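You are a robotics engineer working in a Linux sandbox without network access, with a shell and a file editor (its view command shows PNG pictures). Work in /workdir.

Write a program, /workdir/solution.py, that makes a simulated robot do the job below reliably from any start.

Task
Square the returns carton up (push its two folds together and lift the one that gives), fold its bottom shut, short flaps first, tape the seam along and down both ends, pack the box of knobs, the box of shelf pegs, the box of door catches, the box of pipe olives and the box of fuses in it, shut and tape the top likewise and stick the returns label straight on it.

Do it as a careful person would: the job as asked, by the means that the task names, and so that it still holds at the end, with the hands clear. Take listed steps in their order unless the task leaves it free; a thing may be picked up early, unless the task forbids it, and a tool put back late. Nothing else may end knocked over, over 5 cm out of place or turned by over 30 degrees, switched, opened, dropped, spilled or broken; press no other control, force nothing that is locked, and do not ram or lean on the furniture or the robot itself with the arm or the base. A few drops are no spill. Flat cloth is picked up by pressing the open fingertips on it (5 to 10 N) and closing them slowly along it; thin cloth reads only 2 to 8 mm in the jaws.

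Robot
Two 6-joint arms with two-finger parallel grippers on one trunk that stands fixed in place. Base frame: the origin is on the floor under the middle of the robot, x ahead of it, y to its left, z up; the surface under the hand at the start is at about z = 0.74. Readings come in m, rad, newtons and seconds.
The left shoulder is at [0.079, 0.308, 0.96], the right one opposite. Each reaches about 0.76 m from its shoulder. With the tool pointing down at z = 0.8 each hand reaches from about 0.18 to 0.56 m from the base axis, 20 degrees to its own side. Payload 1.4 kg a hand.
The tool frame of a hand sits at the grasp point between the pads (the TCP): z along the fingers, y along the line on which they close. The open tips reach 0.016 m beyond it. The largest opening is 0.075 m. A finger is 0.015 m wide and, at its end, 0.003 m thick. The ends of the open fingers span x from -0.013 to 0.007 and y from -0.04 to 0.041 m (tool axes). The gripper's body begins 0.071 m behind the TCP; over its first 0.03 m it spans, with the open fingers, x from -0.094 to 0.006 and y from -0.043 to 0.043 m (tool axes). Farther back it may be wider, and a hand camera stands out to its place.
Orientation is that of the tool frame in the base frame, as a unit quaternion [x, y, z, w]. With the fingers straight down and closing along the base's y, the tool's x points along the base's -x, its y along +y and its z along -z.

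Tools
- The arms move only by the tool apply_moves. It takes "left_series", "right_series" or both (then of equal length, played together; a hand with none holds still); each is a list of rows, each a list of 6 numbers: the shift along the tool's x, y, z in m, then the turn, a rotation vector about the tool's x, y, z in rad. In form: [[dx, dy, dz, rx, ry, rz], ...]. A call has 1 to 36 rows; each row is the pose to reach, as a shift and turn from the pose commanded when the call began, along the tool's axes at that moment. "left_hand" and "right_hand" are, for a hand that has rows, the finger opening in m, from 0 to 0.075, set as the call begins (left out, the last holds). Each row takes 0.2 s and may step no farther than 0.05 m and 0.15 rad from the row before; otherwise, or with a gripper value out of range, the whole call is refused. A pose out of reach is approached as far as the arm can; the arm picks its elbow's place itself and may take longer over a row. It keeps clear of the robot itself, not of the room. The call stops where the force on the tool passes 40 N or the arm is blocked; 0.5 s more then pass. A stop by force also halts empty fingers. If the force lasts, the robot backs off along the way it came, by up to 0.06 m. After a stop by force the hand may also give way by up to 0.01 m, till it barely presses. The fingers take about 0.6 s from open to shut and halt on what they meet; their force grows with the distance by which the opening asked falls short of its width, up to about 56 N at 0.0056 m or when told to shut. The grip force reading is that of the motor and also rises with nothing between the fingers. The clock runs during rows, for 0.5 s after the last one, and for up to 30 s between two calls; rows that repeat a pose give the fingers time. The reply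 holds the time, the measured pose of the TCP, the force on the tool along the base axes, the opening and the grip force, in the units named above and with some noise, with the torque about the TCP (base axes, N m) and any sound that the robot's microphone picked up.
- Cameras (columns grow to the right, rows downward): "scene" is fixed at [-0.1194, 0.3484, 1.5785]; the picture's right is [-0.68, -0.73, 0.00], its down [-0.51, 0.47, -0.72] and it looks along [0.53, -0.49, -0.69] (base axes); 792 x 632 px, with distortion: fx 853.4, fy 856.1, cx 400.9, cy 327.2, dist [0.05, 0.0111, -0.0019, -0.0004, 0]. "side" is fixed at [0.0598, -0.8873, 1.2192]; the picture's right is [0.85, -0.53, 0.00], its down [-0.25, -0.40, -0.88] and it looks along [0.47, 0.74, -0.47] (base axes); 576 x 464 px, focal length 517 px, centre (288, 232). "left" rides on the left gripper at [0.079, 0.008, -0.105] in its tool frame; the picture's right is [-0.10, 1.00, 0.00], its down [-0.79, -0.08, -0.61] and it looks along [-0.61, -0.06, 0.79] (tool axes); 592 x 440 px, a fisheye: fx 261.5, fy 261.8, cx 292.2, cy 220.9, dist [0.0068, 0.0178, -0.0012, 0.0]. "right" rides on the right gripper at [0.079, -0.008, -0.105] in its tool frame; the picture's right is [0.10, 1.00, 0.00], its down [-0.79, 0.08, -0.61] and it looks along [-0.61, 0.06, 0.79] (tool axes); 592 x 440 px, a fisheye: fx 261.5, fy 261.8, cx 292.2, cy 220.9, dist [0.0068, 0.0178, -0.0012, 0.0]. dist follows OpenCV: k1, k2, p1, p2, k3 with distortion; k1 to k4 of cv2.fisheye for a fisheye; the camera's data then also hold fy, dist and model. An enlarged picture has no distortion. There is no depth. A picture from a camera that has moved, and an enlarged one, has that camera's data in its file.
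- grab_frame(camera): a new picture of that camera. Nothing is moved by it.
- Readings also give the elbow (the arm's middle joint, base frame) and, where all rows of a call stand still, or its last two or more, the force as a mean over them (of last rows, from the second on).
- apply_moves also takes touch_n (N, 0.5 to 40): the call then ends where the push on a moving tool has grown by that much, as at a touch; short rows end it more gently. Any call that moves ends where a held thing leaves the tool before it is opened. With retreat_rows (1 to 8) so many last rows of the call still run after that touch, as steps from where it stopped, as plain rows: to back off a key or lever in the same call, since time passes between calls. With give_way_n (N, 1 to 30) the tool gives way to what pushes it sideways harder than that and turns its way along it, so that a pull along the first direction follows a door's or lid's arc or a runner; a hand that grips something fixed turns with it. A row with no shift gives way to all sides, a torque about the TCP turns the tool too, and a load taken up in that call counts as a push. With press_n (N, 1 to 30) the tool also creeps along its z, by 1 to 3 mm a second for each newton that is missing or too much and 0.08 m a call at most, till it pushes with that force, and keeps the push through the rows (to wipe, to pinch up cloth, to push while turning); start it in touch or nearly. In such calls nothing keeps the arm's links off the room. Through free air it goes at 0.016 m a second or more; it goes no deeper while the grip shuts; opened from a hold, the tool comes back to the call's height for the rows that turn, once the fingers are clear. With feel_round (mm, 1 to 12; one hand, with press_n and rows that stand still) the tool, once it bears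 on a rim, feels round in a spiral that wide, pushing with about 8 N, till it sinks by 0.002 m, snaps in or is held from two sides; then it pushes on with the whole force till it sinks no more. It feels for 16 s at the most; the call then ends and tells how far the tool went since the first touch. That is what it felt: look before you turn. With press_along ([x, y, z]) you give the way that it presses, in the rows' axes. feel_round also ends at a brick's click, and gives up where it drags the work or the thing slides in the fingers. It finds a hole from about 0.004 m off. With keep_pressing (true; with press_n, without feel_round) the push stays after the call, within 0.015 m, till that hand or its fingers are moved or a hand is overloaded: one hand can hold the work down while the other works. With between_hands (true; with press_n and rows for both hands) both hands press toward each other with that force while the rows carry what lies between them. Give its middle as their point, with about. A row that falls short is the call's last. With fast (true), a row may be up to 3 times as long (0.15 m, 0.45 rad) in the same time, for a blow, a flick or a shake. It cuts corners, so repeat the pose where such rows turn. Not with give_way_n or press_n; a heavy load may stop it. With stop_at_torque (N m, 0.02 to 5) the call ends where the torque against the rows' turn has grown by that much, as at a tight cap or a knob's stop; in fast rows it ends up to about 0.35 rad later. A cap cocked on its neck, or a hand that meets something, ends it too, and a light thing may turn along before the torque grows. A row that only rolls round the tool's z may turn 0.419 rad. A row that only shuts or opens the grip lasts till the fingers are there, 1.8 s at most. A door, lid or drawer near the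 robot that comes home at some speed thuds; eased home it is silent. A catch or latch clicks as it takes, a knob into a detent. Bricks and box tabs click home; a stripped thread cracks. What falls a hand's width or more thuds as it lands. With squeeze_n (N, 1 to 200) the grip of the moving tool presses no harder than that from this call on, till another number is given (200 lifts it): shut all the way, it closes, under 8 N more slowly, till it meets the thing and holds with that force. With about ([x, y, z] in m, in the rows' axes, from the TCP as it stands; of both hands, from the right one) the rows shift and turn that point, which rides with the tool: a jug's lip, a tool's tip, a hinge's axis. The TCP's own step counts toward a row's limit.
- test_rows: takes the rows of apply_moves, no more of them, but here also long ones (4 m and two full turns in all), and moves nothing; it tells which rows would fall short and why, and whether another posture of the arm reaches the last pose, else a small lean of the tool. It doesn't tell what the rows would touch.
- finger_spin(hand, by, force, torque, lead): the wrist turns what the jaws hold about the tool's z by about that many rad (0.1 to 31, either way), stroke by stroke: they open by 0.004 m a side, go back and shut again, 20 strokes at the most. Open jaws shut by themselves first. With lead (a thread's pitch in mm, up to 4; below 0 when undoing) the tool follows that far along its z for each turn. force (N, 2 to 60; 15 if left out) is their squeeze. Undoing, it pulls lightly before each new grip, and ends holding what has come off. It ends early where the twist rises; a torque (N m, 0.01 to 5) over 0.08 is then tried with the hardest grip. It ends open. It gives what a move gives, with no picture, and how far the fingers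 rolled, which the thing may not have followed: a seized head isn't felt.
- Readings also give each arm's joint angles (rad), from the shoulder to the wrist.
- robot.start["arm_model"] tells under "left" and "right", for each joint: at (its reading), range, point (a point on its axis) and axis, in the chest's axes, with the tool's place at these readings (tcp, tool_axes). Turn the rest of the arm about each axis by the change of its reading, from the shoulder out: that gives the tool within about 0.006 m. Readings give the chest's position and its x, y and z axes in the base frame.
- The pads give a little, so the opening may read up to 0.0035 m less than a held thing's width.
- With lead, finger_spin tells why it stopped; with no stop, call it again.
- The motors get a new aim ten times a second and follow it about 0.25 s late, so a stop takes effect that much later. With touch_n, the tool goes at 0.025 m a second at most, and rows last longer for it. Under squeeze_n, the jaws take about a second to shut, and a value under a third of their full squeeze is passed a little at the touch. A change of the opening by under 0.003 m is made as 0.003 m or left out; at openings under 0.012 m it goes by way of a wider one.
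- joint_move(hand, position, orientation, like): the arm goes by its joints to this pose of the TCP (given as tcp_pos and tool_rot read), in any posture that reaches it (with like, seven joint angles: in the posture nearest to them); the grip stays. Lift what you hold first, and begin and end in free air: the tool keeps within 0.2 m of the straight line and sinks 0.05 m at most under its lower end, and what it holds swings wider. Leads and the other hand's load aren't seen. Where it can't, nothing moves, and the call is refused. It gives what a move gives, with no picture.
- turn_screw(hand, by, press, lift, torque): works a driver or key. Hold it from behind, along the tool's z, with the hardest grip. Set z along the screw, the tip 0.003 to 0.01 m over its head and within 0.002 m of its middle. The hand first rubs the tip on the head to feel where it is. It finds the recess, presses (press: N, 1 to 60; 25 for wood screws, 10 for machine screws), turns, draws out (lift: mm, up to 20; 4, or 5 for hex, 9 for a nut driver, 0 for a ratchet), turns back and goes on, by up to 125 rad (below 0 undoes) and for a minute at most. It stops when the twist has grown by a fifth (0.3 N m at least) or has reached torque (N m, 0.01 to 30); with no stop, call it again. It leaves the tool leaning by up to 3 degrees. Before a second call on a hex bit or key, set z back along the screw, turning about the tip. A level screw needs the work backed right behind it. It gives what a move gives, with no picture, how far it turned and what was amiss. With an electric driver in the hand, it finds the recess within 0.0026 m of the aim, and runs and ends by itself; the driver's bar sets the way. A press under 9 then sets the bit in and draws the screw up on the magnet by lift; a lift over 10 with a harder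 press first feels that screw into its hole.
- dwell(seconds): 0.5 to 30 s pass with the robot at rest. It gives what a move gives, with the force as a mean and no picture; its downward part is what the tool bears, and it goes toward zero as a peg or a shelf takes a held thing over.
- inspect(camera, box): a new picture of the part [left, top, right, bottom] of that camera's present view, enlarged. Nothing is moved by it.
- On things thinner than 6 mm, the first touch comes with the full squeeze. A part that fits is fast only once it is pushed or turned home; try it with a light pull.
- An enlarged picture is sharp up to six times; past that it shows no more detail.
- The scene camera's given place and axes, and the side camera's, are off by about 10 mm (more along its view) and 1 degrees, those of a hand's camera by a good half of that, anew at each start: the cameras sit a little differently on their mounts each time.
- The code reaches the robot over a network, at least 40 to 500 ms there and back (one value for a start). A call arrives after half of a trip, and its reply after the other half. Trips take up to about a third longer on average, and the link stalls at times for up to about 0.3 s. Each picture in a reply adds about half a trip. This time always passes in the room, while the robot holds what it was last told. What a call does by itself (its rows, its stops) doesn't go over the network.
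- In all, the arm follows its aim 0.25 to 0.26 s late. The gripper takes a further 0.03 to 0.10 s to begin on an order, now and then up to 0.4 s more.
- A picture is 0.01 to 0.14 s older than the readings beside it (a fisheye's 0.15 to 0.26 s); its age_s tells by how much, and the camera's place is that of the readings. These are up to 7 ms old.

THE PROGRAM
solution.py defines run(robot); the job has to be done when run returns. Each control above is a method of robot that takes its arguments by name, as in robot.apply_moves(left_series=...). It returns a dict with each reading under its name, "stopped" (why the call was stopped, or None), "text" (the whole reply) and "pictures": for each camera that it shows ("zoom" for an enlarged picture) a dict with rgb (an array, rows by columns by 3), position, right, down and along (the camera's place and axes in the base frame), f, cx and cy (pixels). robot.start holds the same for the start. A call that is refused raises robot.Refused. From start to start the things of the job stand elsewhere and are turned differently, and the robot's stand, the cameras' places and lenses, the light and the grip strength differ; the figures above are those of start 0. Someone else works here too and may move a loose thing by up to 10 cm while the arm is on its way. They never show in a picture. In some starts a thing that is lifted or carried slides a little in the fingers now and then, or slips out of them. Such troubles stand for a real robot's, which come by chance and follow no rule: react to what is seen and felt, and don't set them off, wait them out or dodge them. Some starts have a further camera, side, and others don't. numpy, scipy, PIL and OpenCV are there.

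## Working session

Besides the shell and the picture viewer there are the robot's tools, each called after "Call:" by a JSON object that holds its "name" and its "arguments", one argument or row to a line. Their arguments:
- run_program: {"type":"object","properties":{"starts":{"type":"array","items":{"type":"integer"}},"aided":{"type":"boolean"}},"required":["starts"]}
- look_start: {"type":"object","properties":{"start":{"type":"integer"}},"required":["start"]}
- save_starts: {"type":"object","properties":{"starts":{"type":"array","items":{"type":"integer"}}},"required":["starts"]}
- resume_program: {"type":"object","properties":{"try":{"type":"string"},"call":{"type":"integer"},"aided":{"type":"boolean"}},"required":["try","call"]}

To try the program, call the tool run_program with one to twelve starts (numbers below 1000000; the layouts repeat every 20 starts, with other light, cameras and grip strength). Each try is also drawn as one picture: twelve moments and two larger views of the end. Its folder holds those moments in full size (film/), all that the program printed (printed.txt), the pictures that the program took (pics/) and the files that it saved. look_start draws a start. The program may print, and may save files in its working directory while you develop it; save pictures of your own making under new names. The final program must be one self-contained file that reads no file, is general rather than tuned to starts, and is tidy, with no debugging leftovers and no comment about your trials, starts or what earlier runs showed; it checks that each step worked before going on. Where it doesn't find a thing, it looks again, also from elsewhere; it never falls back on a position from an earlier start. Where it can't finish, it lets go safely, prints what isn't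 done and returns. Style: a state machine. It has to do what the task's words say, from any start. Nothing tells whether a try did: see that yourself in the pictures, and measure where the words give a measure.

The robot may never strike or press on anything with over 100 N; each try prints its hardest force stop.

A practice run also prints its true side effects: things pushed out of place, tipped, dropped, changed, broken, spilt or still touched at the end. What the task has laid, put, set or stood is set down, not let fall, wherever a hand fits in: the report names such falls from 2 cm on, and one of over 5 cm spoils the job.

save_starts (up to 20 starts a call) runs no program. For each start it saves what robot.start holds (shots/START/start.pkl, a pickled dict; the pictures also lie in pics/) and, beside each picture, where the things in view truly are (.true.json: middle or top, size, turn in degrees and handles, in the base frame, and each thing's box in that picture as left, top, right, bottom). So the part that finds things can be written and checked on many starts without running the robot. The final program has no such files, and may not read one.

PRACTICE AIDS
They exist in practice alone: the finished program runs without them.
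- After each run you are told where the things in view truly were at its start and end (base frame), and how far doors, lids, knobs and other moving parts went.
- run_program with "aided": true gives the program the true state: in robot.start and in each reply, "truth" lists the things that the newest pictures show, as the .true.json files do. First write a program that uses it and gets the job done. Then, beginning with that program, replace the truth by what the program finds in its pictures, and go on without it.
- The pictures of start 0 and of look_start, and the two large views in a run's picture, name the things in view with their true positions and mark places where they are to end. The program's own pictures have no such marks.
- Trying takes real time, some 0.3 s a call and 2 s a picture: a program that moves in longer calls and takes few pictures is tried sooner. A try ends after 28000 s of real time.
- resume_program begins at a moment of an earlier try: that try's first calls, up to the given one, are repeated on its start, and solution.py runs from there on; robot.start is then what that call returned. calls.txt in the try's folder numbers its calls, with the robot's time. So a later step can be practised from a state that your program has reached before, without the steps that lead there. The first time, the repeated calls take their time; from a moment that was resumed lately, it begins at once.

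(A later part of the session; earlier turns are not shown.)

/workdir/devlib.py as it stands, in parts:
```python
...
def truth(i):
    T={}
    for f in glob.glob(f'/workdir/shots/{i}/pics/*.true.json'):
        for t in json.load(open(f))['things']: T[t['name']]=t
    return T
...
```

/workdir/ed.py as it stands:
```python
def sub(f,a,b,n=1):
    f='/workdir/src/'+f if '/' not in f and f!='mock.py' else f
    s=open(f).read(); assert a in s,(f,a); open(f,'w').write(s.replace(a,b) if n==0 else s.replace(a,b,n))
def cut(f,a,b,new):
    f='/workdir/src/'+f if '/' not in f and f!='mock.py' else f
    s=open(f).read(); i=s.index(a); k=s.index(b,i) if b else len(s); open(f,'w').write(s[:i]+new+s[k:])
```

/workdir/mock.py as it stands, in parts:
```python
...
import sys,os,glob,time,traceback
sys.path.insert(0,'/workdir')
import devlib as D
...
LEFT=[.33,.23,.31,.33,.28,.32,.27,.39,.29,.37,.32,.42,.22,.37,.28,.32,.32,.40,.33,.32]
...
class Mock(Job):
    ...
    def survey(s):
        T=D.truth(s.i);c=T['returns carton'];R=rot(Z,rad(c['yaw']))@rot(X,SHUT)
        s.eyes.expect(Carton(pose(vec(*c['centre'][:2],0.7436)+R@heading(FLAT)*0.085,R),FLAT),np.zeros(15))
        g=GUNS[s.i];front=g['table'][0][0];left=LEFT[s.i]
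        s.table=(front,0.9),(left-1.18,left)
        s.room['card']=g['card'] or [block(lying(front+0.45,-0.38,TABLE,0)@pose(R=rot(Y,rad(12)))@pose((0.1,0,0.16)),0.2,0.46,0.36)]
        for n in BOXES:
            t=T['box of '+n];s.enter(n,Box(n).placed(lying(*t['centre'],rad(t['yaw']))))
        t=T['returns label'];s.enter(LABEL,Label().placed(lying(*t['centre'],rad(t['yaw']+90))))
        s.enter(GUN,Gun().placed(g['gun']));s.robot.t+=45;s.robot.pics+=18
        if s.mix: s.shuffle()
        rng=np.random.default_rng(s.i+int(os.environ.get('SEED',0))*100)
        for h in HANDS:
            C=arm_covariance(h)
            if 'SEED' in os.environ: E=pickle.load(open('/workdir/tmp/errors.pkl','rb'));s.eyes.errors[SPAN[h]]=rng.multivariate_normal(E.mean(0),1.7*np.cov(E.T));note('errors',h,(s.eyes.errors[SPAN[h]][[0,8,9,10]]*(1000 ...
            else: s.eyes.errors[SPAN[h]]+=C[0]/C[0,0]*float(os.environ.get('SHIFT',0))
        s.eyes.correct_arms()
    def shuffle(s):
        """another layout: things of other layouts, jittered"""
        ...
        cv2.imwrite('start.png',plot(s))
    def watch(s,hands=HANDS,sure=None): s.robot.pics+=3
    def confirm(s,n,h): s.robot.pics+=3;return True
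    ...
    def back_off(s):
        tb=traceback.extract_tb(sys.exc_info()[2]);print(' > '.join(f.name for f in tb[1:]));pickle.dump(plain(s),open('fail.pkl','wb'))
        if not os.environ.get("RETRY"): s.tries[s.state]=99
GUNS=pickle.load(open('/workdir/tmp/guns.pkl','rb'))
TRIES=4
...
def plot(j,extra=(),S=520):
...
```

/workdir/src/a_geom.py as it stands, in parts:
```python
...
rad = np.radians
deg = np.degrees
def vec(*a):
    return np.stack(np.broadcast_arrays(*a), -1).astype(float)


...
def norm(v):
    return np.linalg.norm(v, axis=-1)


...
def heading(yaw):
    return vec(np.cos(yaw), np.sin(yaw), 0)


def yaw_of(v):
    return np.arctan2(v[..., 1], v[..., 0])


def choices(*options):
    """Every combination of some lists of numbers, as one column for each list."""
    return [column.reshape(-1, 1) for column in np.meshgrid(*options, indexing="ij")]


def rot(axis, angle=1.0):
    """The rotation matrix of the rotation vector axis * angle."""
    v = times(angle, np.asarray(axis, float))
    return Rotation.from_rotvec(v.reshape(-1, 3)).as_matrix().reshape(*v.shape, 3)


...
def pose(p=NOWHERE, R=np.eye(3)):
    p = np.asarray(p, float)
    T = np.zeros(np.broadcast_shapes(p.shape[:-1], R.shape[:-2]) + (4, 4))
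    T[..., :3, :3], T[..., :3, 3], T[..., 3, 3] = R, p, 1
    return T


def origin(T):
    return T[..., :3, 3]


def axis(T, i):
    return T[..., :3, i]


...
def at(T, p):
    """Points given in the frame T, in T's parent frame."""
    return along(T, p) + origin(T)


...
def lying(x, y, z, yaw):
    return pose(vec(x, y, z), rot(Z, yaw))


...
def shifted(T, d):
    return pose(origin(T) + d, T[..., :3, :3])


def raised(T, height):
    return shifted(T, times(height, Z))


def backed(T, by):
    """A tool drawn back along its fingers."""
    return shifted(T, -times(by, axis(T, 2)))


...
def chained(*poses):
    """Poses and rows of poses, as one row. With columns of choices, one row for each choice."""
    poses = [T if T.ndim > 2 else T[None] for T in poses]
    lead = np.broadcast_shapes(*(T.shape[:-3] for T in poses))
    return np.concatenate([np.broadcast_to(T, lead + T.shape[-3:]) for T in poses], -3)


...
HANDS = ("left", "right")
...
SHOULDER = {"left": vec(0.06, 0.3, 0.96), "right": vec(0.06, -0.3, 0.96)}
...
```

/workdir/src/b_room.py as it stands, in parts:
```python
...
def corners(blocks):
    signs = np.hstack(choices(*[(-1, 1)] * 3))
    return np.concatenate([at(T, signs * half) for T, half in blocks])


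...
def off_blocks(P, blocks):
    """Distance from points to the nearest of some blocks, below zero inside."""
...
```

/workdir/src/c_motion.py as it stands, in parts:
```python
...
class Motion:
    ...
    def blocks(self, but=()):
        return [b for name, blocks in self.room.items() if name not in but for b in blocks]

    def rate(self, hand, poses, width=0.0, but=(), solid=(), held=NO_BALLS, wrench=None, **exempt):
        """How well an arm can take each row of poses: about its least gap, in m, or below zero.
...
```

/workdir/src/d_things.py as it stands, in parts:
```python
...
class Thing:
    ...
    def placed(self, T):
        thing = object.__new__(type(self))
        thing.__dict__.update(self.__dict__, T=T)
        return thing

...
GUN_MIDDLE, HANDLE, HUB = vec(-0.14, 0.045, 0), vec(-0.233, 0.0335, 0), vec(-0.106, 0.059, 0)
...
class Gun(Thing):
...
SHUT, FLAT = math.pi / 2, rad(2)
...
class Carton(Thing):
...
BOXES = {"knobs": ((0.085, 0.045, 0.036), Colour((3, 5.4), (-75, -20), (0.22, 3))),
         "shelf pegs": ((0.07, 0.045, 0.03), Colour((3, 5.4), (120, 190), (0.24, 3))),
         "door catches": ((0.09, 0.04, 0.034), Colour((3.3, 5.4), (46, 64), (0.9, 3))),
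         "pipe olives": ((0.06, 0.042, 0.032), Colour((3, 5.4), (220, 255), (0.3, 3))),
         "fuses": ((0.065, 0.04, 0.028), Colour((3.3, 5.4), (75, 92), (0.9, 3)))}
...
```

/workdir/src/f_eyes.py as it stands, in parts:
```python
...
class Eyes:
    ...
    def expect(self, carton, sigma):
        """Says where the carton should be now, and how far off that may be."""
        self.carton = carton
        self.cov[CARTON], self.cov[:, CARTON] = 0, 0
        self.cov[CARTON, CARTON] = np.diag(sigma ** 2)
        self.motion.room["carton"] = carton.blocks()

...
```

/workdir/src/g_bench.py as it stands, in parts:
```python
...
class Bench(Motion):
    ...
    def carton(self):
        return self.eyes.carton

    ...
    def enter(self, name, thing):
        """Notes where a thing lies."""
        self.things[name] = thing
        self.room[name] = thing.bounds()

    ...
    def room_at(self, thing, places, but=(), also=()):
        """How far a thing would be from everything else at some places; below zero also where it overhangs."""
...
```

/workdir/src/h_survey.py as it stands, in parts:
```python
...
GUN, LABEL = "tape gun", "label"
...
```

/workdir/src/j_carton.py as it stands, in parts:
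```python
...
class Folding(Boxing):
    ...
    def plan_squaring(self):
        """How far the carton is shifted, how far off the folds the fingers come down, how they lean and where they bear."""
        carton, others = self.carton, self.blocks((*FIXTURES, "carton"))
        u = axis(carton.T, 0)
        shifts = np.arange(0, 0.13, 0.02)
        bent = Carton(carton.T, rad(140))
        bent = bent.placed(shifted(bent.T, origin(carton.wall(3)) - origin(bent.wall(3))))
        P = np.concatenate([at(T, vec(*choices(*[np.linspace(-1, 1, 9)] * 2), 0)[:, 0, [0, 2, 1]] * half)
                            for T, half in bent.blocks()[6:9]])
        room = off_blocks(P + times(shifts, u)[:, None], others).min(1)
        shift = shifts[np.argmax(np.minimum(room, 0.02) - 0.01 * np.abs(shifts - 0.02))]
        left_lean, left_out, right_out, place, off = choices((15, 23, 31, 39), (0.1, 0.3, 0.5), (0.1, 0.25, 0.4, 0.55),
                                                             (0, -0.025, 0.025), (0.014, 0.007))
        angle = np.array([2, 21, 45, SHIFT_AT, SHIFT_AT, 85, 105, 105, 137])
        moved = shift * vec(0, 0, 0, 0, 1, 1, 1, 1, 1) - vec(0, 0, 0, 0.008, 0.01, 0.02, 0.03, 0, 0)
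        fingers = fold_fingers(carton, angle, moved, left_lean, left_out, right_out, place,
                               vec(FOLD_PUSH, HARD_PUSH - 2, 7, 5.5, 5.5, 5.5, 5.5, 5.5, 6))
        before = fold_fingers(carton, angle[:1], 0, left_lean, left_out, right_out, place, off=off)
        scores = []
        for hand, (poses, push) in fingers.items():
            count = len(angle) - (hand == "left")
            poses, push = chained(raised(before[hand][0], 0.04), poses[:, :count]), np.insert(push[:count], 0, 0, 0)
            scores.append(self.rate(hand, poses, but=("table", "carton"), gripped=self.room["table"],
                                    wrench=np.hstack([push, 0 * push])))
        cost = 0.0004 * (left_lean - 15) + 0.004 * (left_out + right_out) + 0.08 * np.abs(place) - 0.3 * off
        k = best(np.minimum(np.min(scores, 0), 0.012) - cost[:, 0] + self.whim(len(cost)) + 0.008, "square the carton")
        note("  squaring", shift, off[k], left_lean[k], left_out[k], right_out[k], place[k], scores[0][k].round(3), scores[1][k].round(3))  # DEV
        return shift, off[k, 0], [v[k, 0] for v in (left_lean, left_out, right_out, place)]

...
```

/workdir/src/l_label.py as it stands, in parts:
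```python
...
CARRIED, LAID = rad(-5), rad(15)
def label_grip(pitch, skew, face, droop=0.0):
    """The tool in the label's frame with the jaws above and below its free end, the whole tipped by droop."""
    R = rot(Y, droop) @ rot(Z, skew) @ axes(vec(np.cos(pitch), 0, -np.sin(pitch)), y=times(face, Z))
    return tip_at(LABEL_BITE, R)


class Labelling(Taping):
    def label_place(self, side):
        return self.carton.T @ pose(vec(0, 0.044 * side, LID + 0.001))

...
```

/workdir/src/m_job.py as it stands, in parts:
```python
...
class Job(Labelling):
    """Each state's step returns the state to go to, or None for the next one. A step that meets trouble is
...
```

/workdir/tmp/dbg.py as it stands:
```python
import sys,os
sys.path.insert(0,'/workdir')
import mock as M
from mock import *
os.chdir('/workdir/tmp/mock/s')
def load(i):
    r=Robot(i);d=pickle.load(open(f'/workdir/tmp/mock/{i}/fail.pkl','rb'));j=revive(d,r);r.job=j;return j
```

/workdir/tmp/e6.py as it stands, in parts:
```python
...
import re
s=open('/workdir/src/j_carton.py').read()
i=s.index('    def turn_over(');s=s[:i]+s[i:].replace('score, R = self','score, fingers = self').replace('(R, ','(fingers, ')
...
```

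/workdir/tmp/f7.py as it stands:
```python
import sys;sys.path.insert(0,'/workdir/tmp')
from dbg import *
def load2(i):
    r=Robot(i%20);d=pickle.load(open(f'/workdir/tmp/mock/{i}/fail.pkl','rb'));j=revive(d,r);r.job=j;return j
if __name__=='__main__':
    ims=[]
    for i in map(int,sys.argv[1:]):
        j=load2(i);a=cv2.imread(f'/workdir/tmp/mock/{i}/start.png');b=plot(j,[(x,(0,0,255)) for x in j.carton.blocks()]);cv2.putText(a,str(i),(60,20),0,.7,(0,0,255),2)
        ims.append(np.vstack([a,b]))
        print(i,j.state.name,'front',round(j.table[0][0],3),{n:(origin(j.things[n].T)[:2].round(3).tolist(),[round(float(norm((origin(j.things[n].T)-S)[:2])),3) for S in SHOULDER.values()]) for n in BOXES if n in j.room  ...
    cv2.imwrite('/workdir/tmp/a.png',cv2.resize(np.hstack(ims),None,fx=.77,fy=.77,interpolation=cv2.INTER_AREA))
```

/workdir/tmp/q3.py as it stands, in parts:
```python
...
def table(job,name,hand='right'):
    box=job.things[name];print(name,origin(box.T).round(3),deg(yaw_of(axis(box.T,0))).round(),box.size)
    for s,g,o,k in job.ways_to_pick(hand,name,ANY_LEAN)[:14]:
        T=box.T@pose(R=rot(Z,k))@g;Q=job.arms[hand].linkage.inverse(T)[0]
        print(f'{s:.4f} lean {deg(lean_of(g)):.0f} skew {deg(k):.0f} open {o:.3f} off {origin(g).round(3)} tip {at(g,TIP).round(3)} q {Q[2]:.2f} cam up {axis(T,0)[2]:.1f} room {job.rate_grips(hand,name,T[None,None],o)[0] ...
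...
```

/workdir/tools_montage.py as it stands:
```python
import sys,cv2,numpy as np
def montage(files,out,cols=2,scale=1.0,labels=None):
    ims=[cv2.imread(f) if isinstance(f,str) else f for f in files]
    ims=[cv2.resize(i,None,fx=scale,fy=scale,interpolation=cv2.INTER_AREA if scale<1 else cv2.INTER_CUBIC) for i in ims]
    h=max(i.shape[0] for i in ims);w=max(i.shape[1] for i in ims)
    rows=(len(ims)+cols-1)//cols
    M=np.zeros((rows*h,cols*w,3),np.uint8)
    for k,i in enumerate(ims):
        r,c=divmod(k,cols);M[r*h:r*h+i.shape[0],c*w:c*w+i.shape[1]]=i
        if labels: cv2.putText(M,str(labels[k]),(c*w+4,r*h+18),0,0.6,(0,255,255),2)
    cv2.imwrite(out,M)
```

```bash
cd /workdir; cat > tmp/ed4.py <<'E'
import sys;sys.path.insert(0,'/workdir')
from ed import *
sub('src/j_carton.py','choices((15, 23, 31, 39), (0.1, 0.3, 0.5), (0.1, 0.25, 0.4, 0.55),','choices((15, 23, 31, 39), (0.1, 0.3, 0.5, 0.7), (0.1, 0.25, 0.4, 0.55, 0.7),')
sub('src/j_carton.py','''0.08 * np.abs(place) - 0.3 * off
''','''0.08 * np.abs(place) - 0.3 * off
        cost += 0.008 * (np.maximum(left_out, right_out) > 0.6)
''')
E
./py tmp/ed4.py; export OMP_NUM_THREADS=1 OPENBLAS_NUM_THREADS=1; (SEED=1 RETRY=1 timeout 280 python3 mock.py 101 104 > tmp/s_a.txt 2>&1 & SEED=1 RETRY=1 timeout 280 python3 mock.py 61 68 108 > tmp/s_b.txt 2>&1; wait); cat tmp/s_a.txt tmp/s_b.txt | cut -c1-200; grep "site" tmp/mock/61/trace.txt; grep -n "def draw_to" -B1 -A28 src/j_carton.py | grep -v "# DEV"
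```

```text
101 While trying to tape the bottom: the arms can't tape the carton where it stands.
seal > tape > best
Traceback (most recent call last):
  File "/workdir/mock.py", line 102, in main
    try: j.run()
         ~~~~~^^
  File "<string>", line 3385, in run
  File "<string>", line 3400, in fall_back
  File "<string>", line 3481, in set_down
  File "<string>", line 2249, in find
  File "<string>", line 1741, in find
  File "<string>", line 1346, in take
AttributeError: 'Robot' object has no attribute 'grab_frame'

104 While trying to stand it on end: an arm finds no free way.
stand > approach > travel
While trying to stand it on end: an arm finds no free way.
stand > approach > travel
While trying to stand it on end: an arm finds no free way.
stand > approach > travel
While trying to stand it on end: an arm finds no free way.
stand > approach > travel
gave up
61 While trying to tape the bottom: the arms can't tape the carton where it stands.
seal > tape > best
Traceback (most recent call last):
  File "/workdir/mock.py", line 102, in main
    try: j.run()
         ~~~~~^^
  File "<string>", line 3385, in run
  File "<string>", line 3400, in fall_back
  File "<string>", line 3481, in set_down
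  File "<string>", line 2249, in find
  File "<string>", line 1741, in find
  File "<string>", line 1346, in take
AttributeError: 'Robot' object has no attribute 'grab_frame'

68 The carton is packed, taped and labelled.
108 The carton is packed, taped and labelled.
site [ 0.475 -0.21   0.74 ] -48.0 0.12
site [ 0.475 -0.15   0.74 ] -48.0 0.018
306-
307:    def draw_to(self, goal):
308-        """Draws the carton to where it is to stand: by a long flap or, if it is shut, between two fingertips."""
309-        def on_way(share):
310-            return self.carton.placed(between(self.carton.T, goal.T, share))
311-
312-        if self.least(LONG) > 70:
313-            return self.slide(goal)
314-        plans = [(*self.plan_pinch(side, [self.carton, on_way(0.5), goal]), side) for side in LONG]
315-        _, hand, grip, side = plans[best(np.array([plan[0] for plan in plans]), "draw the carton into place")]
316-        self.take_flap(hand, side, grip, goal.flap(side, self.carton.flaps[1, side]) @ grip, goal.blocks())
317-        way = np.array([on_way(share).flap(side, self.carton.flaps[1, side]) @ grip for share in np.linspace(0, 1, 6)])
318-        self.move({hand: way}, speed=0.06, turn=0.4, hold=1)
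319-        self.move({hand: backed(way[-1], 0.045)}, speed=0.06, grip={hand: 0.05})
320-        self.eyes.expect(on_way(1), carton_doubt(0.01, 0.06, 0.04, {side: 0.1}))
321-        self.watch()
322-
323-    def overhang(self, carton):
324-        return self.table[0][0] - corners(carton.blocks()[::3])[:, 0].min()
325-
326-    def draw_off(self, name):
327-        """Draws the carton away from a box, if that lets a hand get at the box."""
328-        goals = [self.carton.placed(T) for T in shifted(self.carton.T, 0.045 * heading(rad(np.arange(0, 360, 30))))]
329-        score = [min(off_blocks(spread(goal.blocks()[::3]), self.blocks((*FIXTURES, "carton"))).min(), 0.04 - self.overhang(goal),
330-                     max(self.reach_of(hand, name, self.things[name].T[None], ANY_LEAN, but=["carton"], solid=goal.blocks())[0]
331-                         for hand in HANDS)) for goal in goals]
332-        if max(score) > 0.004:
333-            self.draw_to(goals[int(np.argmax(score))])
334-
335-    def centre(self):
```

```bash
cd /workdir; sed -n 300,550p src/j_carton.py | grep -v "# DEV" | awk '/def centre/{p=1} p' | awk '/def fold_pair|def push_pair|def fold_short|def fold_long|def bend|def roll_flap/{skip=1} /def (centre|set_at|plan_clasp|clasp|slide|carry|turn_over|hanging|straighten|plan_turn|least)/{skip=0} !skip'; grep -n "def " src/j_carton.py | sed -n 28,70p
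```

```text
    def centre(self):
        """Draws the carton to the site, unless it is there."""
        for _ in range(3):
            goal = self.set_at(self.site)
            distance, angle = gap(self.carton.T, goal.T)
            if (max(distance, 0.15 * angle) < (0.016 if self.tries[self.state] else 0.028)
                    and self.overhang(self.carton) < max(0.035, self.overhang(goal) + 0.01)):
                return
            self.draw_to(goal)

    def least(self, pair):
        return deg(min(self.carton.flaps[1, side] for side in pair))

    def straighten(self):
        """Bends back the flaps that lean over the opening."""
        for angle in (-20, -40):
            for side in range(4):
                if self.least([side]) > 14:
                    self.bend(side, [angle, angle / 2])

    def plan_clasp(self, lines, half=END):
        """How well two fingertips can press on opposite walls of the carton along some lines, and a function that
        gives each hand's poses and push for that. A tip is to touch with one corner only: an edge creeps as the wall turns.
        A hand that slants along the wall keeps its camera up."""
        R = aimed(*choices(rad(np.arange(-180, 180, 15)), rad(np.arange(20, 81, 10)), rad(np.arange(-180, 180, 30))))
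        chosen, scores = {}, []
        for hand, arm in self.arms.items():
            room, strain = self.rate(hand, wall_finger(hand, R, half, lines[[0, -1]], off=0.03)[0], but=["carton"]), 0.7
            for line in lines[:, None]:
                poses, push = wall_finger(hand, R, half, line, CLASP)
                wrench, walls = np.hstack([push, 0 * push]), [block(line[0], 2 * half - BOARD, 0.3, 0.3)]
                room = np.minimum(room, self.rate(hand, poses, but=["carton"], touched=walls, wrench=wrench))
                strain = np.maximum(strain, arm.strain(poses, arm.bearing(poses, wrench)[1])[:, 0])
            x, y, z = np.abs(axis(lines[0], 0) @ R[:, 0]).T
            score = np.minimum(room, 0.012) + 0.01 * z + 0.03 * np.minimum(np.minimum(x, y), 0.3) - 0.02 * strain
            score += self.whim(len(R)) - 0.012 * (z < 0.7) * (R[:, 0, 2, 0] < 0)
            k = int(np.argmax(np.where(room > 0, score, -1)))
            chosen[hand] = R[k, 0]
            scores.append(room[k])
        return min(scores), lambda hand, *how: wall_finger(hand, chosen[hand], half, *how)

    def clasp(self, fingers, line):
        """Presses a fingertip on either side of the carton, where a line in its frame comes out.
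        If one of them slides off its spot under the load, it is set on again with a lead."""
        self.travel({hand: fingers(hand, self.carton.T @ line, 0, 0.03)[0] for hand in HANDS}, dict.fromkeys(HANDS, 0))
        self.confirm_carton()
        line = self.carton.T @ line
        self.carry(fingers, line, 0, 0.01, speed=0.1)
        self.settle(*HANDS)
        for last in (False, False, True):
            self.carry(fingers, line, 0)
            self.carry(fingers, line)
            misses = [along(line, (0, 1, 1) * along(inv(line), at(arm.now, TIP) - at(arm.goal, TIP))) for arm in self.arms.values()]
            if last or np.max(np.abs(misses) * (0.6, 0.6, 1)) < 0.004:
                return
            self.carry(fingers, line, 0, 0.008, speed=0.08)
            for arm, miss in zip(self.arms.values(), misses):
                arm.trim = arm.trim - arm.linkage.step(arm.meant, np.append(np.clip(miss, -0.008, 0.008), NOWHERE))
            self.carry(fingers, line, 0, 0.006)

    def carry(self, fingers, lines, force=CLASP, off=0.0, speed=0.05, hold=0):
        self.move({hand: Path(*fingers(hand, lines.reshape(-1, 4, 4), force, off)) for hand in HANDS}, speed, hold=hold)
        left, right = self.arms.values()
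        if force and math.dist(at(left.now, TIP), at(right.now, TIP)) < math.dist(at(left.goal, TIP), at(right.goal, TIP)) - 0.022:
            raise Trouble("the carton is not between the fingertips")

    def unclasp(self, fingers, line, carton):
        self.eyes.expect(carton, carton_doubt(0.012, 0.06, 0.01, dict.fromkeys(range(4), 0.07)))
        self.carry(fingers, line, 0, 0.03, speed=0.06)
        self.stand_back()
        self.watch()

    def slide(self, goal):
        """Slides the shut carton over the table, held by its ends or by its long walls."""
        way = between(self.carton.T, goal.T, np.linspace(0, 1, 7))
        plans = [(*self.plan_clasp(way[::3] @ line, half), line)
                 for line, half in ((pose(), END), (pose(R=rot(Z, -SHUT)), WIDTH / 2 + BOARD))]
        _, fingers, line = plans[best(np.array([plan[0] for plan in plans]), "slide the carton into place")]
        self.clasp(fingers, line)
        self.carry(fingers, way @ line, hold=2)
        self.unclasp(fingers, goal.T @ line, goal)

    def turn_over(self):
        """Lifts the carton between two fingertips that lie toward its open end, so that it swings round,
        carries it to the site and rolls it down onto its taped bottom. While it stands on its flaps,
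        the fingertips lie a little to one side, so that it tips."""
        def lifting():
            start = self.carton.T @ pivot
            height = origin(start)[2]
            return level(start, height) @ pose(vec(0, way * vec(0, 0.015, 0.035, 0.05), vec(0, 0.37, 0.66, 1) * (TABLE + radius + 0.026 - height)))

        way = -1 if axis(self.carton.T, 2) @ axis(self.top_site, 1) > 0.5 else 1
        aside, up = 0.024 * (axis(self.carton.T, 2)[2] < -0.5), 0.04
        pivot, edge = pose((0, way * aside, up)), WIDTH / 2 + BOARD / 2
        radius, last = math.hypot(edge + aside, LID + up), math.atan2(edge + aside, LID + up)
        arc, radii = last * vec(-0.2, 0, 0.25, 0.5, 0.75, 1), radius + vec(0.024, 0.01, -0.003, -0.006, -0.006, -0.005)
        for farther in (0.015, 0, 0.03):
            down = self.top_site @ pose(vec(0, way * (radii * np.sin(arc) - edge) + farther * (way > 0), radii * np.cos(arc)))
            down = chained(down, self.top_site @ pose((0, way * aside, LID + up - 0.004)))
            score, fingers = self.plan_clasp(chained(lifting()[[0, -1]], down[[0, 3, -2, -1]]))
            if score > 0.003:
                break
        best(np.array([score]), "turn the carton over")
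        self.clasp(fingers, pivot)
        self.carry(fingers, lifting()[1:], speed=0.04, hold=4)
        self.carry(fingers, between(lifting()[-1], down[0], vec(0.5, 1)), speed=0.06)
        self.carry(fingers, down[1:], speed=0.045)
        self.unclasp(fingers, down[-1], self.carton.placed(self.top_site).grounded())

293:    def take_flap(self, hand, side, grip, later, sweep=()):
295:        def pinching():
303:    def set_at(self, site):
307:    def draw_to(self, goal):
309:        def on_way(share):
323:    def overhang(self, carton):
326:    def draw_off(self, name):
335:    def centre(self):
345:    def bend(self, side, angles):
364:    def plan_push(self, sides, angles):
385:    def push_pair(self, pair, most, rest):
392:        def fingers(angles, forces=(0.0, 0.0)):
397:        def reached():
424:    def least(self, pair):
427:    def straighten(self):
434:    def fold_short(self):
446:    def fold_long(self):
457:    def plan_clasp(self, lines, half=END):
479:    def clasp(self, fingers, line):
499:    def carry(self, fingers, lines, force=CLASP, off=0.0, speed=0.05, hold=0):
505:    def unclasp(self, fingers, line, carton):
511:    def slide(self, goal):
521:    def turn_over(self):
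525:        def lifting():
550:    def hanging(self):  # DEV
```

```bash
cd /workdir; cat > tmp/g1.py <<'E'
import sys;sys.path.insert(0,'/workdir/tmp')
from f7 import *
for i in range(20):
    g=GUNS[i];f=g['table'][0][0];h=at(g['gun'],HANDLE);m=at(g['gun'],GUN_MIDDLE);c=D.truth(i)['returns carton']
    print(i,'front %.2f left %.2f'%(f,LEFT[i]),'gun mid rel',(m[:2]-(f,LEFT[i])).round(2),'yaw',round(deg(yaw_of(axis(g['gun'],0)))),'handle d %.2f mid d %.2f'%(norm((h-SHOULDER['right'])[:2]),norm((m-SHOULDER['right'])[:2])),'carton',c['centre'][:2],c['yaw'],'card',(origin(g['card'][0][0])[:2]-(f,LEFT[i])).round(2) if g['card'] else None)
E
./py tmp/g1.py
```

```text
0 front 0.27 left 0.33 gun mid rel [ 0.24 -0.99] yaw 3 handle d 0.52 mid d 0.58 carton [0.429, -0.235] -83.0 card [ 0.55 -0.61]
1 front 0.36 left 0.23 gun mid rel [ 0.26 -0.95] yaw 17 handle d 0.66 mid d 0.70 carton [0.477, -0.344] -82.0 card None
2 front 0.28 left 0.31 gun mid rel [ 0.3  -0.87] yaw 18 handle d 0.52 mid d 0.57 carton [0.492, -0.187] -71.0 card [ 0.62 -0.61]
3 front 0.26 left 0.33 gun mid rel [ 0.23 -0.98] yaw 14 handle d 0.51 mid d 0.55 carton [0.408, -0.199] -70.0 card [ 0.61 -0.63]
4 front 0.23 left 0.28 gun mid rel [ 0.32 -0.95] yaw -4 handle d 0.55 mid d 0.61 carton [0.368, -0.279] -73.0 card [ 0.54 -0.63]
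5 front 0.23 left 0.32 gun mid rel [ 0.23 -0.94] yaw 10 handle d 0.46 mid d 0.50 carton [0.425, -0.195] -90.0 card [ 0.63 -0.59]
6 front 0.31 left 0.27 gun mid rel [ 0.32 -0.91] yaw 29 handle d 0.63 mid d 0.66 carton [0.461, -0.215] -65.0 card [ 0.65 -0.65]
7 front 0.28 left 0.39 gun mid rel [ 0.29 -1.02] yaw 16 handle d 0.56 mid d 0.61 carton [0.409, -0.207] -64.0 card [ 0.6  -0.65]
8 front 0.28 left 0.29 gun mid rel [ 0.28 -0.87] yaw -12 handle d 0.48 mid d 0.57 carton [0.531, -0.146] -89.0 card [ 0.6  -0.55]
9 front 0.28 left 0.37 gun mid rel [ 0.3 -0.9] yaw 21 handle d 0.52 mid d 0.57 carton [0.443, -0.173] -94.0 card [ 0.63 -0.62]
10 front 0.23 left 0.32 gun mid rel [ 0.23 -0.94] yaw 11 handle d 0.47 mid d 0.51 carton [0.425, -0.195] -90.0 card [ 0.63 -0.6 ]
11 front 0.18 left 0.42 gun mid rel [ 0.2  -0.93] yaw 0 handle d 0.32 mid d 0.38 carton [0.412, -0.087] -71.0 card [ 0.59 -0.65]
12 front 0.32 left 0.22 gun mid rel [ 0.26 -0.98] yaw 19 handle d 0.66 mid d 0.69 carton [0.483, -0.29] -94.0 card [ 0.59 -0.69]
13 front 0.23 left 0.37 gun mid rel [ 0.31 -0.98] yaw -9 handle d 0.49 mid d 0.57 carton [0.362, -0.171] -79.0 card [ 0.55 -0.61]
14 front 0.32 left 0.28 gun mid rel [ 0.23 -0.95] yaw 11 handle d 0.57 mid d 0.62 carton [0.525, -0.245] -90.0 card [ 0.64 -0.66]
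15 front 0.23 left 0.32 gun mid rel [ 0.21 -0.96] yaw 10 handle d 0.47 mid d 0.51 carton [0.379, -0.229] -85.0 card [ 0.6  -0.71]
16 front 0.23 left 0.32 gun mid rel [ 0.21 -0.95] yaw 4 handle d 0.45 mid d 0.50 carton [0.515, -0.216] -103.0 card [ 0.62 -0.49]
17 front 0.23 left 0.40 gun mid rel [ 0.23 -1.02] yaw 12 handle d 0.47 mid d 0.51 carton [0.447, -0.21] -112.0 card [ 0.55 -0.68]
18 front 0.33 left 0.33 gun mid rel [ 0.23 -0.95] yaw 11 handle d 0.53 mid d 0.59 carton [0.525, -0.195] -90.0 card [ 0.63 -0.59]
19 front 0.28 left 0.32 gun mid rel [ 0.29 -0.92] yaw 37 handle d 0.57 mid d 0.58 carton [0.519, -0.197] -108.0 card [ 0.6  -0.49]
```

```bash
cd /workdir; cat > tmp/ed5.py <<'E'
import sys;sys.path.insert(0,'/workdir')
from ed import *
sub('mock.py','''        if s.mix: s.shuffle()
''','''        if s.mix>=6: s.shuffle2()
        elif s.mix: s.shuffle()
''')
sub('mock.py','''    def watch(s,hands=HANDS,sure=None)''','''    def shuffle2(s):
        """another layout: each thing lies on the table as in some other layout"""
        rng=np.random.default_rng(s.mix*100+s.i);O=vec(s.table[0][0],LEFT[s.i],0)+vec(*rng.uniform(-.015,.015,2),0)
        s.table=(O[0],0.9),(O[1]-1.18,O[1])
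        for n in [*BOXES,LABEL,GUN,'card','carton']: s.room.pop(n,None)
        def other():
            j=rng.integers(20);return j,O-vec(GUNS[j]['table'][0][0],LEFT[j],0)
        def jit(T,d,a): return shifted(T@pose(R=rot(Z,rad(a)*rng.uniform(-1,1))),vec(*rng.uniform(-d,d,2),0))
        def far(p): return min(norm((p-S)[:2]) for S in SHOULDER.values())
        while 1:
            j,d=other();c=D.truth(j)['returns carton'];R=rot(Z,rad(c['yaw']+rng.uniform(-5,5)))@rot(X,SHUT);p=vec(*c['centre'][:2],0.7436)+d+vec(*rng.uniform(-.015,.015,2),0)
            if p[0]<0.54 and p[1]>-0.355: break
        s.eyes.expect(Carton(pose(p+R@heading(FLAT)*0.085,R),FLAT),np.zeros(15));s.room['carton']=s.carton.blocks()
        for k in range(500):
            j,d=other()
            if GUNS[j]['card']:
                s.room['card']=[(shifted(T,d),h) for T,h in GUNS[j]['card']]
                if off_blocks(corners(s.room['carton']),s.room['card']).min()>0.0: break
        for k in range(2000):
            j,d=other();g=jit(shifted(GUNS[j]['gun'],d),0.015,6)
            if s.room_at(s.things[GUN],g[None],[GUN])[0]>0.01 and far(at(g,GUN_MIDDLE))<0.71: break
        else: print('no place gun')
        s.enter(GUN,Gun().placed(g))
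        for n in [LABEL,*BOXES]:
            for k in range(3000):
                j,d=other();t=D.truth(j)['returns label' if n==LABEL else 'box of '+n]
                P=jit(lying(*(t['centre']+d),rad(t['yaw']+90)),0.012+k*1e-5,8 if n==LABEL else 180)
                if s.room_at(s.things[n],P[None],[n])[0]>0.022 and far(origin(P))<(0.67 if n==LABEL else 0.69): break
            else: print('no place',n)
            s.enter(n,s.things[n].placed(P))
        cv2.imwrite('start.png',plot(s))
    def find(s,n): s.enter(n,s.things[n])
    def set_down(s):
        for h,(n,g,w) in s.holding.items(): s.between=w
        Job.set_down(s);s.between=0.0004
    def watch(s,hands=HANDS,sure=None)''')
sub('mock.py','''        if not os.environ.get("RETRY"): s.tries[s.state]=99''','''        if not os.environ.get("RETRY"): s.tries[s.state]=99
        else: Job.back_off(s)''')
E
./py tmp/ed5.py; grep -n "def truth" -A8 devlib.py | head -12; export OMP_NUM_THREADS=1 OPENBLAS_NUM_THREADS=1; (SEED=1 RETRY=1 nohup python3 mock.py $(seq 120 189) > tmp/mix2a.txt 2>&1 &  SEED=1 RETRY=1 nohup python3 mock.py $(seq 190 259) > tmp/mix2b.txt 2>&1 &) ; sleep 560; cat tmp/mix2a.txt tmp/mix2b.txt | grep -c packed,; cat tmp/mix2a.txt tmp/mix2b.txt | grep -v "^[0-9]* The carton is packed\|mem" | cut -c1-160
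```

```text
7:def truth(i):
8-    T={}
9-    for f in glob.glob(f'/workdir/shots/{i}/pics/*.true.json'):
10-        for t in json.load(open(f))['things']: T[t['name']]=t
11-    return T
12-def project(c,P):
13-    P=np.asarray(P,float); d=P-c['position']
14-    x=d@c['right'];y=d@c['down'];z=d@c['along']
15-    m=c.get('model');k=c.get('dist')
58
121 While trying to square the carton up: the arms can't square the carton.
square > open_out > plan_squaring > best
While trying to square the carton up: the arms can't square the carton.
square > open_out > plan_squaring > best
While trying to square the carton up: the arms can't square the carton.
square > open_out > plan_squaring > best
The carton is packed, taped and labelled.
140 no place fuses
The carton is packed, taped and labelled.
141 While trying to make room for the carton: there is no way to move the fuses aside.
clear > make_room
While trying to make room for the carton: there is no way to move the fuses aside.
clear > make_room
While trying to make room for the carton: there is no way to move the fuses aside.
clear > make_room
While trying to make room for the carton: there is no way to move the fuses aside.
clear > make_room
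gave up
152 While trying to square the carton up: the arms can't square the carton.
square > open_out > plan_squaring > best
While trying to peel the label off: the arms can't carry the label.
peel_label > plan_label > best
While trying to peel the label off: the arms can't carry the label.
peel_label > plan_label > best
While trying to peel the label off: the arms can't carry the label.
peel_label > plan_label > best
While trying to peel the label off: the arms can't carry the label.
peel_label > plan_label > best
gave up
192 While trying to peel the label off: the arms can't carry the label.
peel_label > plan_label > best
While trying to peel the label off: the arms can't carry the label.
peel_label > plan_label > best
While trying to peel the label off: the arms can't carry the label.
peel_label > plan_label > best
While trying to peel the label off: the arms can't carry the label.
peel_label > plan_label > best
gave up
201 While trying to square the carton up: the arms can't square the carton.
square > open_out > plan_squaring > best
While trying to square the carton up: the arms can't square the carton.
square > open_out > plan_squaring > best
While trying to square the carton up: the arms can't square the carton.
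square > open_out > plan_squaring > best
While trying to square the carton up: the arms can't square the carton.
square > open_out > plan_squaring > best
gave up
202 While trying to peel the label off: the arms can't carry the label.
peel_label > plan_label > best
While trying to peel the label off: the arms can't carry the label.
peel_label > plan_label > best
While trying to peel the label off: the arms can't carry the label.
peel_label > plan_label > best
While trying to peel the label off: the arms can't carry the label.
peel_label > plan_label > best
gave up
205 While trying to peel the label off: the arms can't carry the label.
peel_label > plan_label > best
While trying to peel the label off: the arms can't carry the label.
peel_label > plan_label > best
While trying to peel the label off: the arms can't carry the label.
peel_label > plan_label > best
While trying to peel the label off: the arms can't carry the label.
peel_label > plan_label > best
gave up
208 While trying to square the carton up: the arms can't square the carton.
square > open_out > plan_squaring > best
While trying to square the carton up: the arms can't square the carton.
square > open_out > plan_squaring > best
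While trying to square the carton up: the arms can't square the carton.
square > open_out > plan_squaring > best
The carton is packed, taped and labelled.
211 While trying to tape the top: the arms can't tape the carton where it stands.
seal > tape > best
While trying to tape the top: the arms can't tape the carton where it stands.
seal > tape > best
While trying to tape the top: the arms can't tape the carton where it stands.
seal > tape > best
While trying to tape the top: the arms can't tape the carton where it stands.
seal > tape > best
gave up
214 While trying to square the carton up: the arms can't square the carton.
square > open_out > plan_squaring > best
While trying to square the carton up: the arms can't square the carton.
square > open_out > plan_squaring > best
While trying to square the carton up: the arms can't square the carton.
square > open_out > plan_squaring > best
While trying to square the carton up: the arms can't square the carton.
square > open_out > plan_squaring > best
gave up
```

```bash
cd /workdir; grep -v "# DEV" src/l_label.py; ./py tmp/f7.py 152 192 202 205
```

```text
# ----------------------------------------------------------------------------
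# The label. The left hand carries it by its free end, the right fingertip presses it on.
# ----------------------------------------------------------------------------
CARRIED, LAID = rad(-5), rad(15)


def label_grip(pitch, skew, face, droop=0.0):
    """The tool in the label's frame with the jaws above and below its free end, the whole tipped by droop."""
    R = rot(Y, droop) @ rot(Z, skew) @ axes(vec(np.cos(pitch), 0, -np.sin(pitch)), y=times(face, Z))
    return tip_at(LABEL_BITE, R)


class Labelling(Taping):
    def label_place(self, side):
        return self.carton.T @ pose(vec(0, 0.044 * side, LID + 0.001))

    def plan_label(self):
        """The left hand's grip on the label, the long flap that it goes on, and the right hand's tool axes."""
        pitch, skew, face, side = choices(rad([12, 16, 20, 25]), rad(np.arange(-30, 31, 10)), (1, -1), (1, -1))
        taking = self.things[LABEL].T @ label_grip(pitch, skew, face)
        laying = raised(self.label_place(side) @ label_grip(pitch, skew, face, vec(CARRIED, LAID)), vec(0.08, 0.006))
        room = np.minimum(self.rate("left", chained(backed(taking, 0.045), taking, raised(taking, 0.1)), 0.03, [LABEL],
                                    touched=self.room[LABEL][1:]),
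                          self.rate("left", chained(laying, backed(laying[:, 1:], 0.05)), 0.012, ["carton"], touched=self.carton.blocks()))
        cost = 0.01 * np.abs(pitch - rad(15)) + 0.012 * np.abs(skew)
        k = best(np.where(room > -0.002, np.minimum(room, 0.008) - cost[:, 0] + 0.1 + self.whim(len(cost)), -1), "carry the label")
        yaw, lean, roll = choices(rad(np.arange(-60, 140, 20)), rad(np.arange(10, 51, 10)), rad(np.arange(-180, 180, 30)))
        dabs = tip_at(at(self.label_place(side[k, 0]), vec((0.036, 0.036, -0.04), 0, (0, 0.04, 0))), aimed(yaw, lean, roll))
        room = np.minimum(*(self.rate("right", poses, 0, ["carton"], touched=self.carton.blocks(), other=other) for poses, other in (
            (dabs[:, :2], self.swept("left", laying[k, 1:], 0.012)), (dabs[:, 2:], None))))
        i = best(np.minimum(room, 0.012) - 0.006 * lean[:, 0] + 0.008, "press the label on")
        return (pitch[k, 0], skew[k, 0], face[k, 0]), side[k, 0], dabs[i, 0, :3, :3]

    def peel_label(self):
        def taking():
            return self.things[LABEL].T @ label_grip(*self.label_plan[0])

        self.enter(LABEL, self.things[LABEL])
        self.watch()
        self.label_plan = self.plan_label()
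        self.approach("left", chained(backed(taking(), 0.05), taking()), 0.03, margin=0.015)
        if not self.confirm(LABEL, "left"):
            raise Moved("the label's feeder has moved")
        label, T = self.things[LABEL], taking()
        self.move({"left": shifted(T, -0.03 * axis(label.T, 0))})
        self.settle("left")
        self.move({"left": T}, speed=0.05)
        self.settle("left")
        self.grip({"left": 0}, squeeze_n=30)
        self.label_is = "held"
        self.room[LABEL] = self.room[LABEL][1:]
        self.move({"left": shifted(T, along(label.T, vec((-0.005, -0.015, -0.03, -0.04), 0, (0.02, 0.045, 0.08, 0.12))))}, speed=0.05)

    def gauge_label(self):
        """Looks at the label in the hand, over the carton. Gives the shift and turn that make up for how it lies there."""
        style, side, _ = self.label_plan
        self.face("right", at(self.label_place(side), vec((-0.03, 0.01, 0.05), 0, 0.06)), Z, 0.92)
        self.arms["left"].let_go()
        self.confirm_carton()
        meant = self.arms["left"].now @ inv(label_grip(*style, CARRIED))
        label = HeldLabel(meant @ pose(LABEL_BITE, rot(Y, style[0] + CARRIED)) @ pose(-LABEL_BITE))
        sigma = np.append(doubt(0.005, 0.08, 0.003, 0.1), (0.15, 0.15))
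        fit = self.eyes.refine(label, [view for view in self.views_seen if view.camera != "left"], sigma, self.screens(), starts=(60, 8, 1))
        if fit.share > 0.5:
            slip = level(inv(fit.thing.flattened()) @ level(meant, 0), 0)
            return slip
        feeder = self.things[LABEL]
        if self.eyes.refine(feeder, self.views(corners(feeder.blocks()), ()), doubt(0.004, 0.06)).share > 0.6:
            self.label_is = "fed"
            raise Trouble("the label has stayed on its feeder")
        return pose()

    def lay_label(self):
        """Lowers the label till its far end sticks, holds that down and lets the near end go."""
        def laying(height, droop):
            return raised(self.label_place(side) @ slip @ label_grip(*style, droop), height)

        (style, side, R), slip = self.label_plan, pose()
        self.arms["left"].take(0.0, NOWHERE, np.array([(*at(inv(label_grip(*style)), (x, 0, -0.015)), 0.04) for x in (-0.01, 0.03)]))
        self.approach("left", chained(laying(0.08, CARRIED), laying(0.006, LAID)), margin=0.015)
        slip = self.gauge_label()
        place = self.label_place(side)
        self.move({"left": laying(0.06, CARRIED)})
        self.settle("left", within=0.001)
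        self.move({"left": laying(vec(0.04, 0.022, 0.006), vec(CARRIED, rad(3), LAID))}, speed=0.04)
        far = tip_at(at(place, (0.036, 0, 0)), R)
        self.travel({"right": raised(far, 0.04)}, {"right": 0}, margin=0.012)
        self.move({"right": Path(chained(far, far), times(vec(0, 6), -Z))}, speed=0.06)
        self.label_is = "laid"
        self.grip({"left": 0.012})
        away = -axis(place, 0)
        self.move({"left": shifted(laying(0.012, rad(10)), 0.045 * away)}, speed=0.03)
        self.move({"left": shifted(laying(0.08, rad(5)), 0.08 * away), "right": chained(far, raised(far, 0.015))})

    def press_label(self):
        """Presses the right fingertip on the rest of the label, without wiping."""
        _, side, R = self.label_plan
        dabs = tip_at(at(self.label_place(side), vec((0, -0.04), 0, 0)), R)
        self.approach("right", raised(dabs, 0.015), 0, margin=0.01)
        for T in dabs:
            self.move({"right": Path(chained(raised(T, 0.015), T, T, T, raised(T, 0.015)), times(vec(0, 0, 6, 0, 0), -Z))}, speed=0.07)
        self.move({"right": raised(dabs[-1], 0.06)})
        self.stand_back()
        self.check_label(side)

    def check_label(self, side):
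        self.eyes.loosen(carton_doubt(0.004, 0.03))
        self.watch()
        fit = self.eyes.refine(Label().placed(self.label_place(side)), self.views_seen, doubt(0.01, 0.15), starts=(40, 4, 1))
        off = inv(self.label_place(side)) @ fit.thing.T
        if fit.share < 0.4:
            raise Trouble("the label isn't seen on the carton")
        if abs(yaw_of(axis(off, 0))) > rad(10):
            print("The label lies askew.")
152 PEEL front 0.316 {}
192 PEEL front 0.335 {}
202 PEEL front 0.271 {}
205 PEEL front 0.212 {}
```

View /workdir/tmp/a.png

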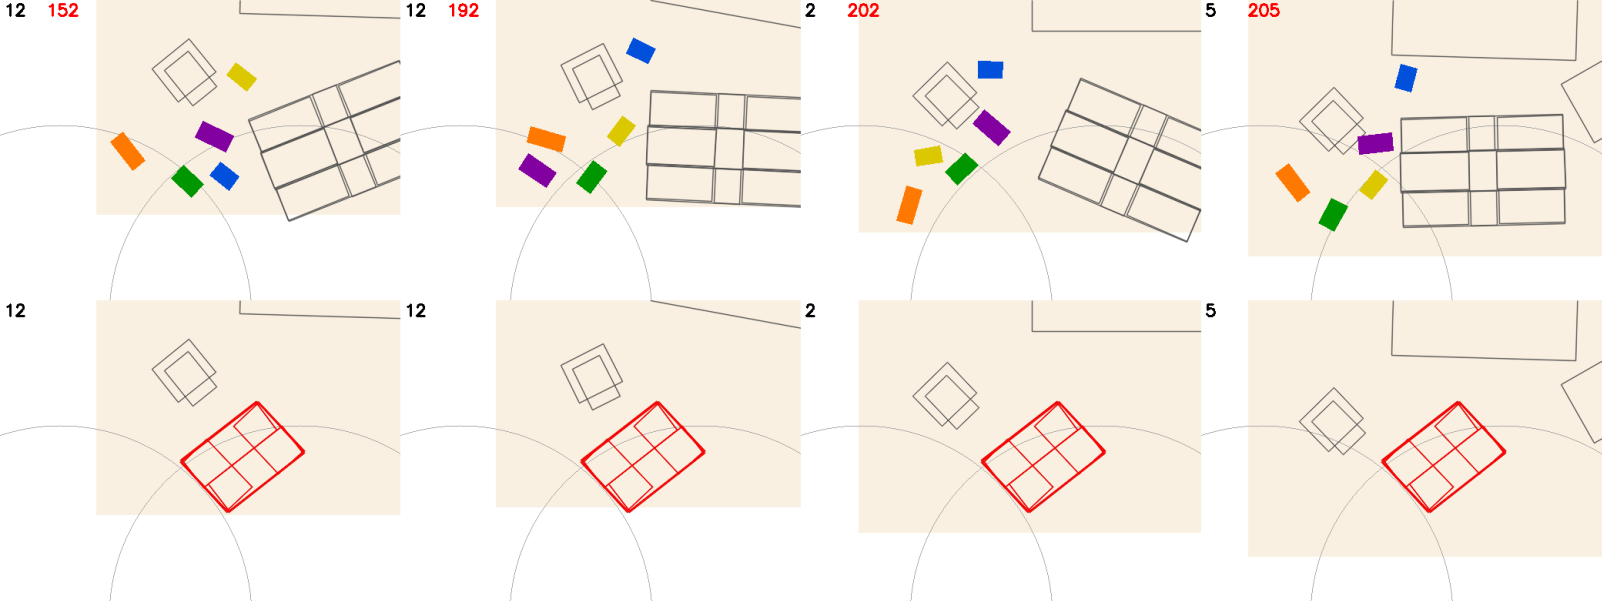

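```bash
cd /workdir; cat > tmp/lb1.py <<'E'
import sys;sys.path.insert(0,'/workdir/tmp')
from f7 import *
print([(i,round((D.truth(i)['returns label']['yaw']+90+180)%360-180)) for i in range(20)])
for i in map(int,sys.argv[1:]):
    self=load2(i);L=self.things[LABEL].T;print(i,origin(L).round(3),round(deg(yaw_of(axis(L,0)))))
    for sk in range(-70,1,10):
        pitch, skew, face, side = choices(rad([12, 16, 20, 25]), rad([sk]), (1, -1), (1, -1))
        taking = L @ label_grip(pitch, skew, face)
        laying = raised(self.label_place(side) @ label_grip(pitch, skew, face, vec(CARRIED, LAID)), vec(0.08, 0.006))
        a=self.rate("left", chained(backed(taking, 0.045), taking, raised(taking, 0.1)), 0.03, [LABEL],touched=self.room[LABEL][1:])
        a2=self.rate("left", chained(backed(taking, 0.045), taking, raised(taking, 0.1)), 0.03, [LABEL,'carton'],touched=self.room[LABEL][1:])
        b=self.rate("left", chained(laying, backed(laying[:, 1:], 0.05)), 0.012, ["carton"], touched=self.carton.blocks())
        print('  ',sk,'take %.3f nocarton %.3f lay %.3f both %.3f'%(a.max(),a2.max(),b.max(),np.minimum(a,b).max()))
E
./py tmp/lb1.py 152 192 202 205; cat tmp/mix2a.txt tmp/mix2b.txt | grep -c "packed,\|gave up"
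```

```text
[(0, -7), (1, 14), (2, 26), (3, 37), (4, 0), (5, 0), (6, 11), (7, 20), (8, -33), (9, -5), (10, 0), (11, -5), (12, 22), (13, -22), (14, 0), (15, 2), (16, 14), (17, 24), (18, 0), (19, 24)]
152 [ 0.655 -0.025  0.815] 39
   -70 take -0.009 nocarton 0.032 lay -1.958 both -1.958
   -60 take 0.001 nocarton 0.042 lay -0.008 both -0.008
   -50 take 0.004 nocarton 0.051 lay 0.007 both 0.004
   -40 take -0.010 nocarton 0.050 lay 0.013 both -0.010
   -30 take -0.020 nocarton 0.033 lay 0.012 both -0.020
   -20 take -0.034 nocarton 0.003 lay 0.018 both -0.034
   -10 take -1.391 nocarton -1.391 lay 0.017 both -1.391
   0 take -2.021 nocarton -2.021 lay 0.016 both -2.021
192 [ 0.645 -0.038  0.815] 26
   -70 take -0.009 nocarton 0.031 lay -1.958 both -1.958
   -60 take 0.001 nocarton 0.039 lay -0.008 both -0.008
   -50 take 0.004 nocarton 0.047 lay 0.007 both 0.004
   -40 take -0.005 nocarton 0.056 lay 0.013 both -0.005
   -30 take -0.012 nocarton 0.054 lay 0.012 both -0.012
   -20 take -0.021 nocarton 0.037 lay 0.018 both -0.021
   -10 take -0.029 nocarton 0.018 lay 0.017 both -0.029
   0 take -1.339 nocarton -1.339 lay 0.016 both -1.339
202 [0.597 0.073 0.815] 44
   -70 take 0.003 nocarton 0.032 lay -1.978 both -1.978
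   -60 take 0.001 nocarton 0.042 lay -0.008 both -0.008
   -50 take 0.004 nocarton 0.051 lay 0.007 both 0.004
   -40 take 0.004 nocarton 0.050 lay 0.013 both 0.004
   -30 take -0.021 nocarton 0.038 lay 0.018 both -0.021
   -20 take -0.019 nocarton 0.028 lay 0.018 both -0.019
   -10 take -0.018 nocarton 0.018 lay 0.017 both -0.018
   0 take -2.027 nocarton -2.027 lay 0.016 both -2.027
205 [0.534 0.108 0.815] 44
   -70 take 0.030 nocarton 0.030 lay -2.013 both -2.013
   -60 take 0.036 nocarton 0.039 lay -0.015 both -1.083
   -50 take 0.024 nocarton 0.049 lay 0.007 both 0.004
   -40 take 0.011 nocarton 0.043 lay 0.013 both 0.008
   -30 take -0.016 nocarton 0.032 lay 0.015 both -0.016
   -20 take -0.016 nocarton 0.024 lay 0.018 both -0.016
   -10 take -0.020 nocarton 0.020 lay 0.017 both -0.020
   0 take -0.020 nocarton 0.010 lay 0.016 both -0.020
76
```

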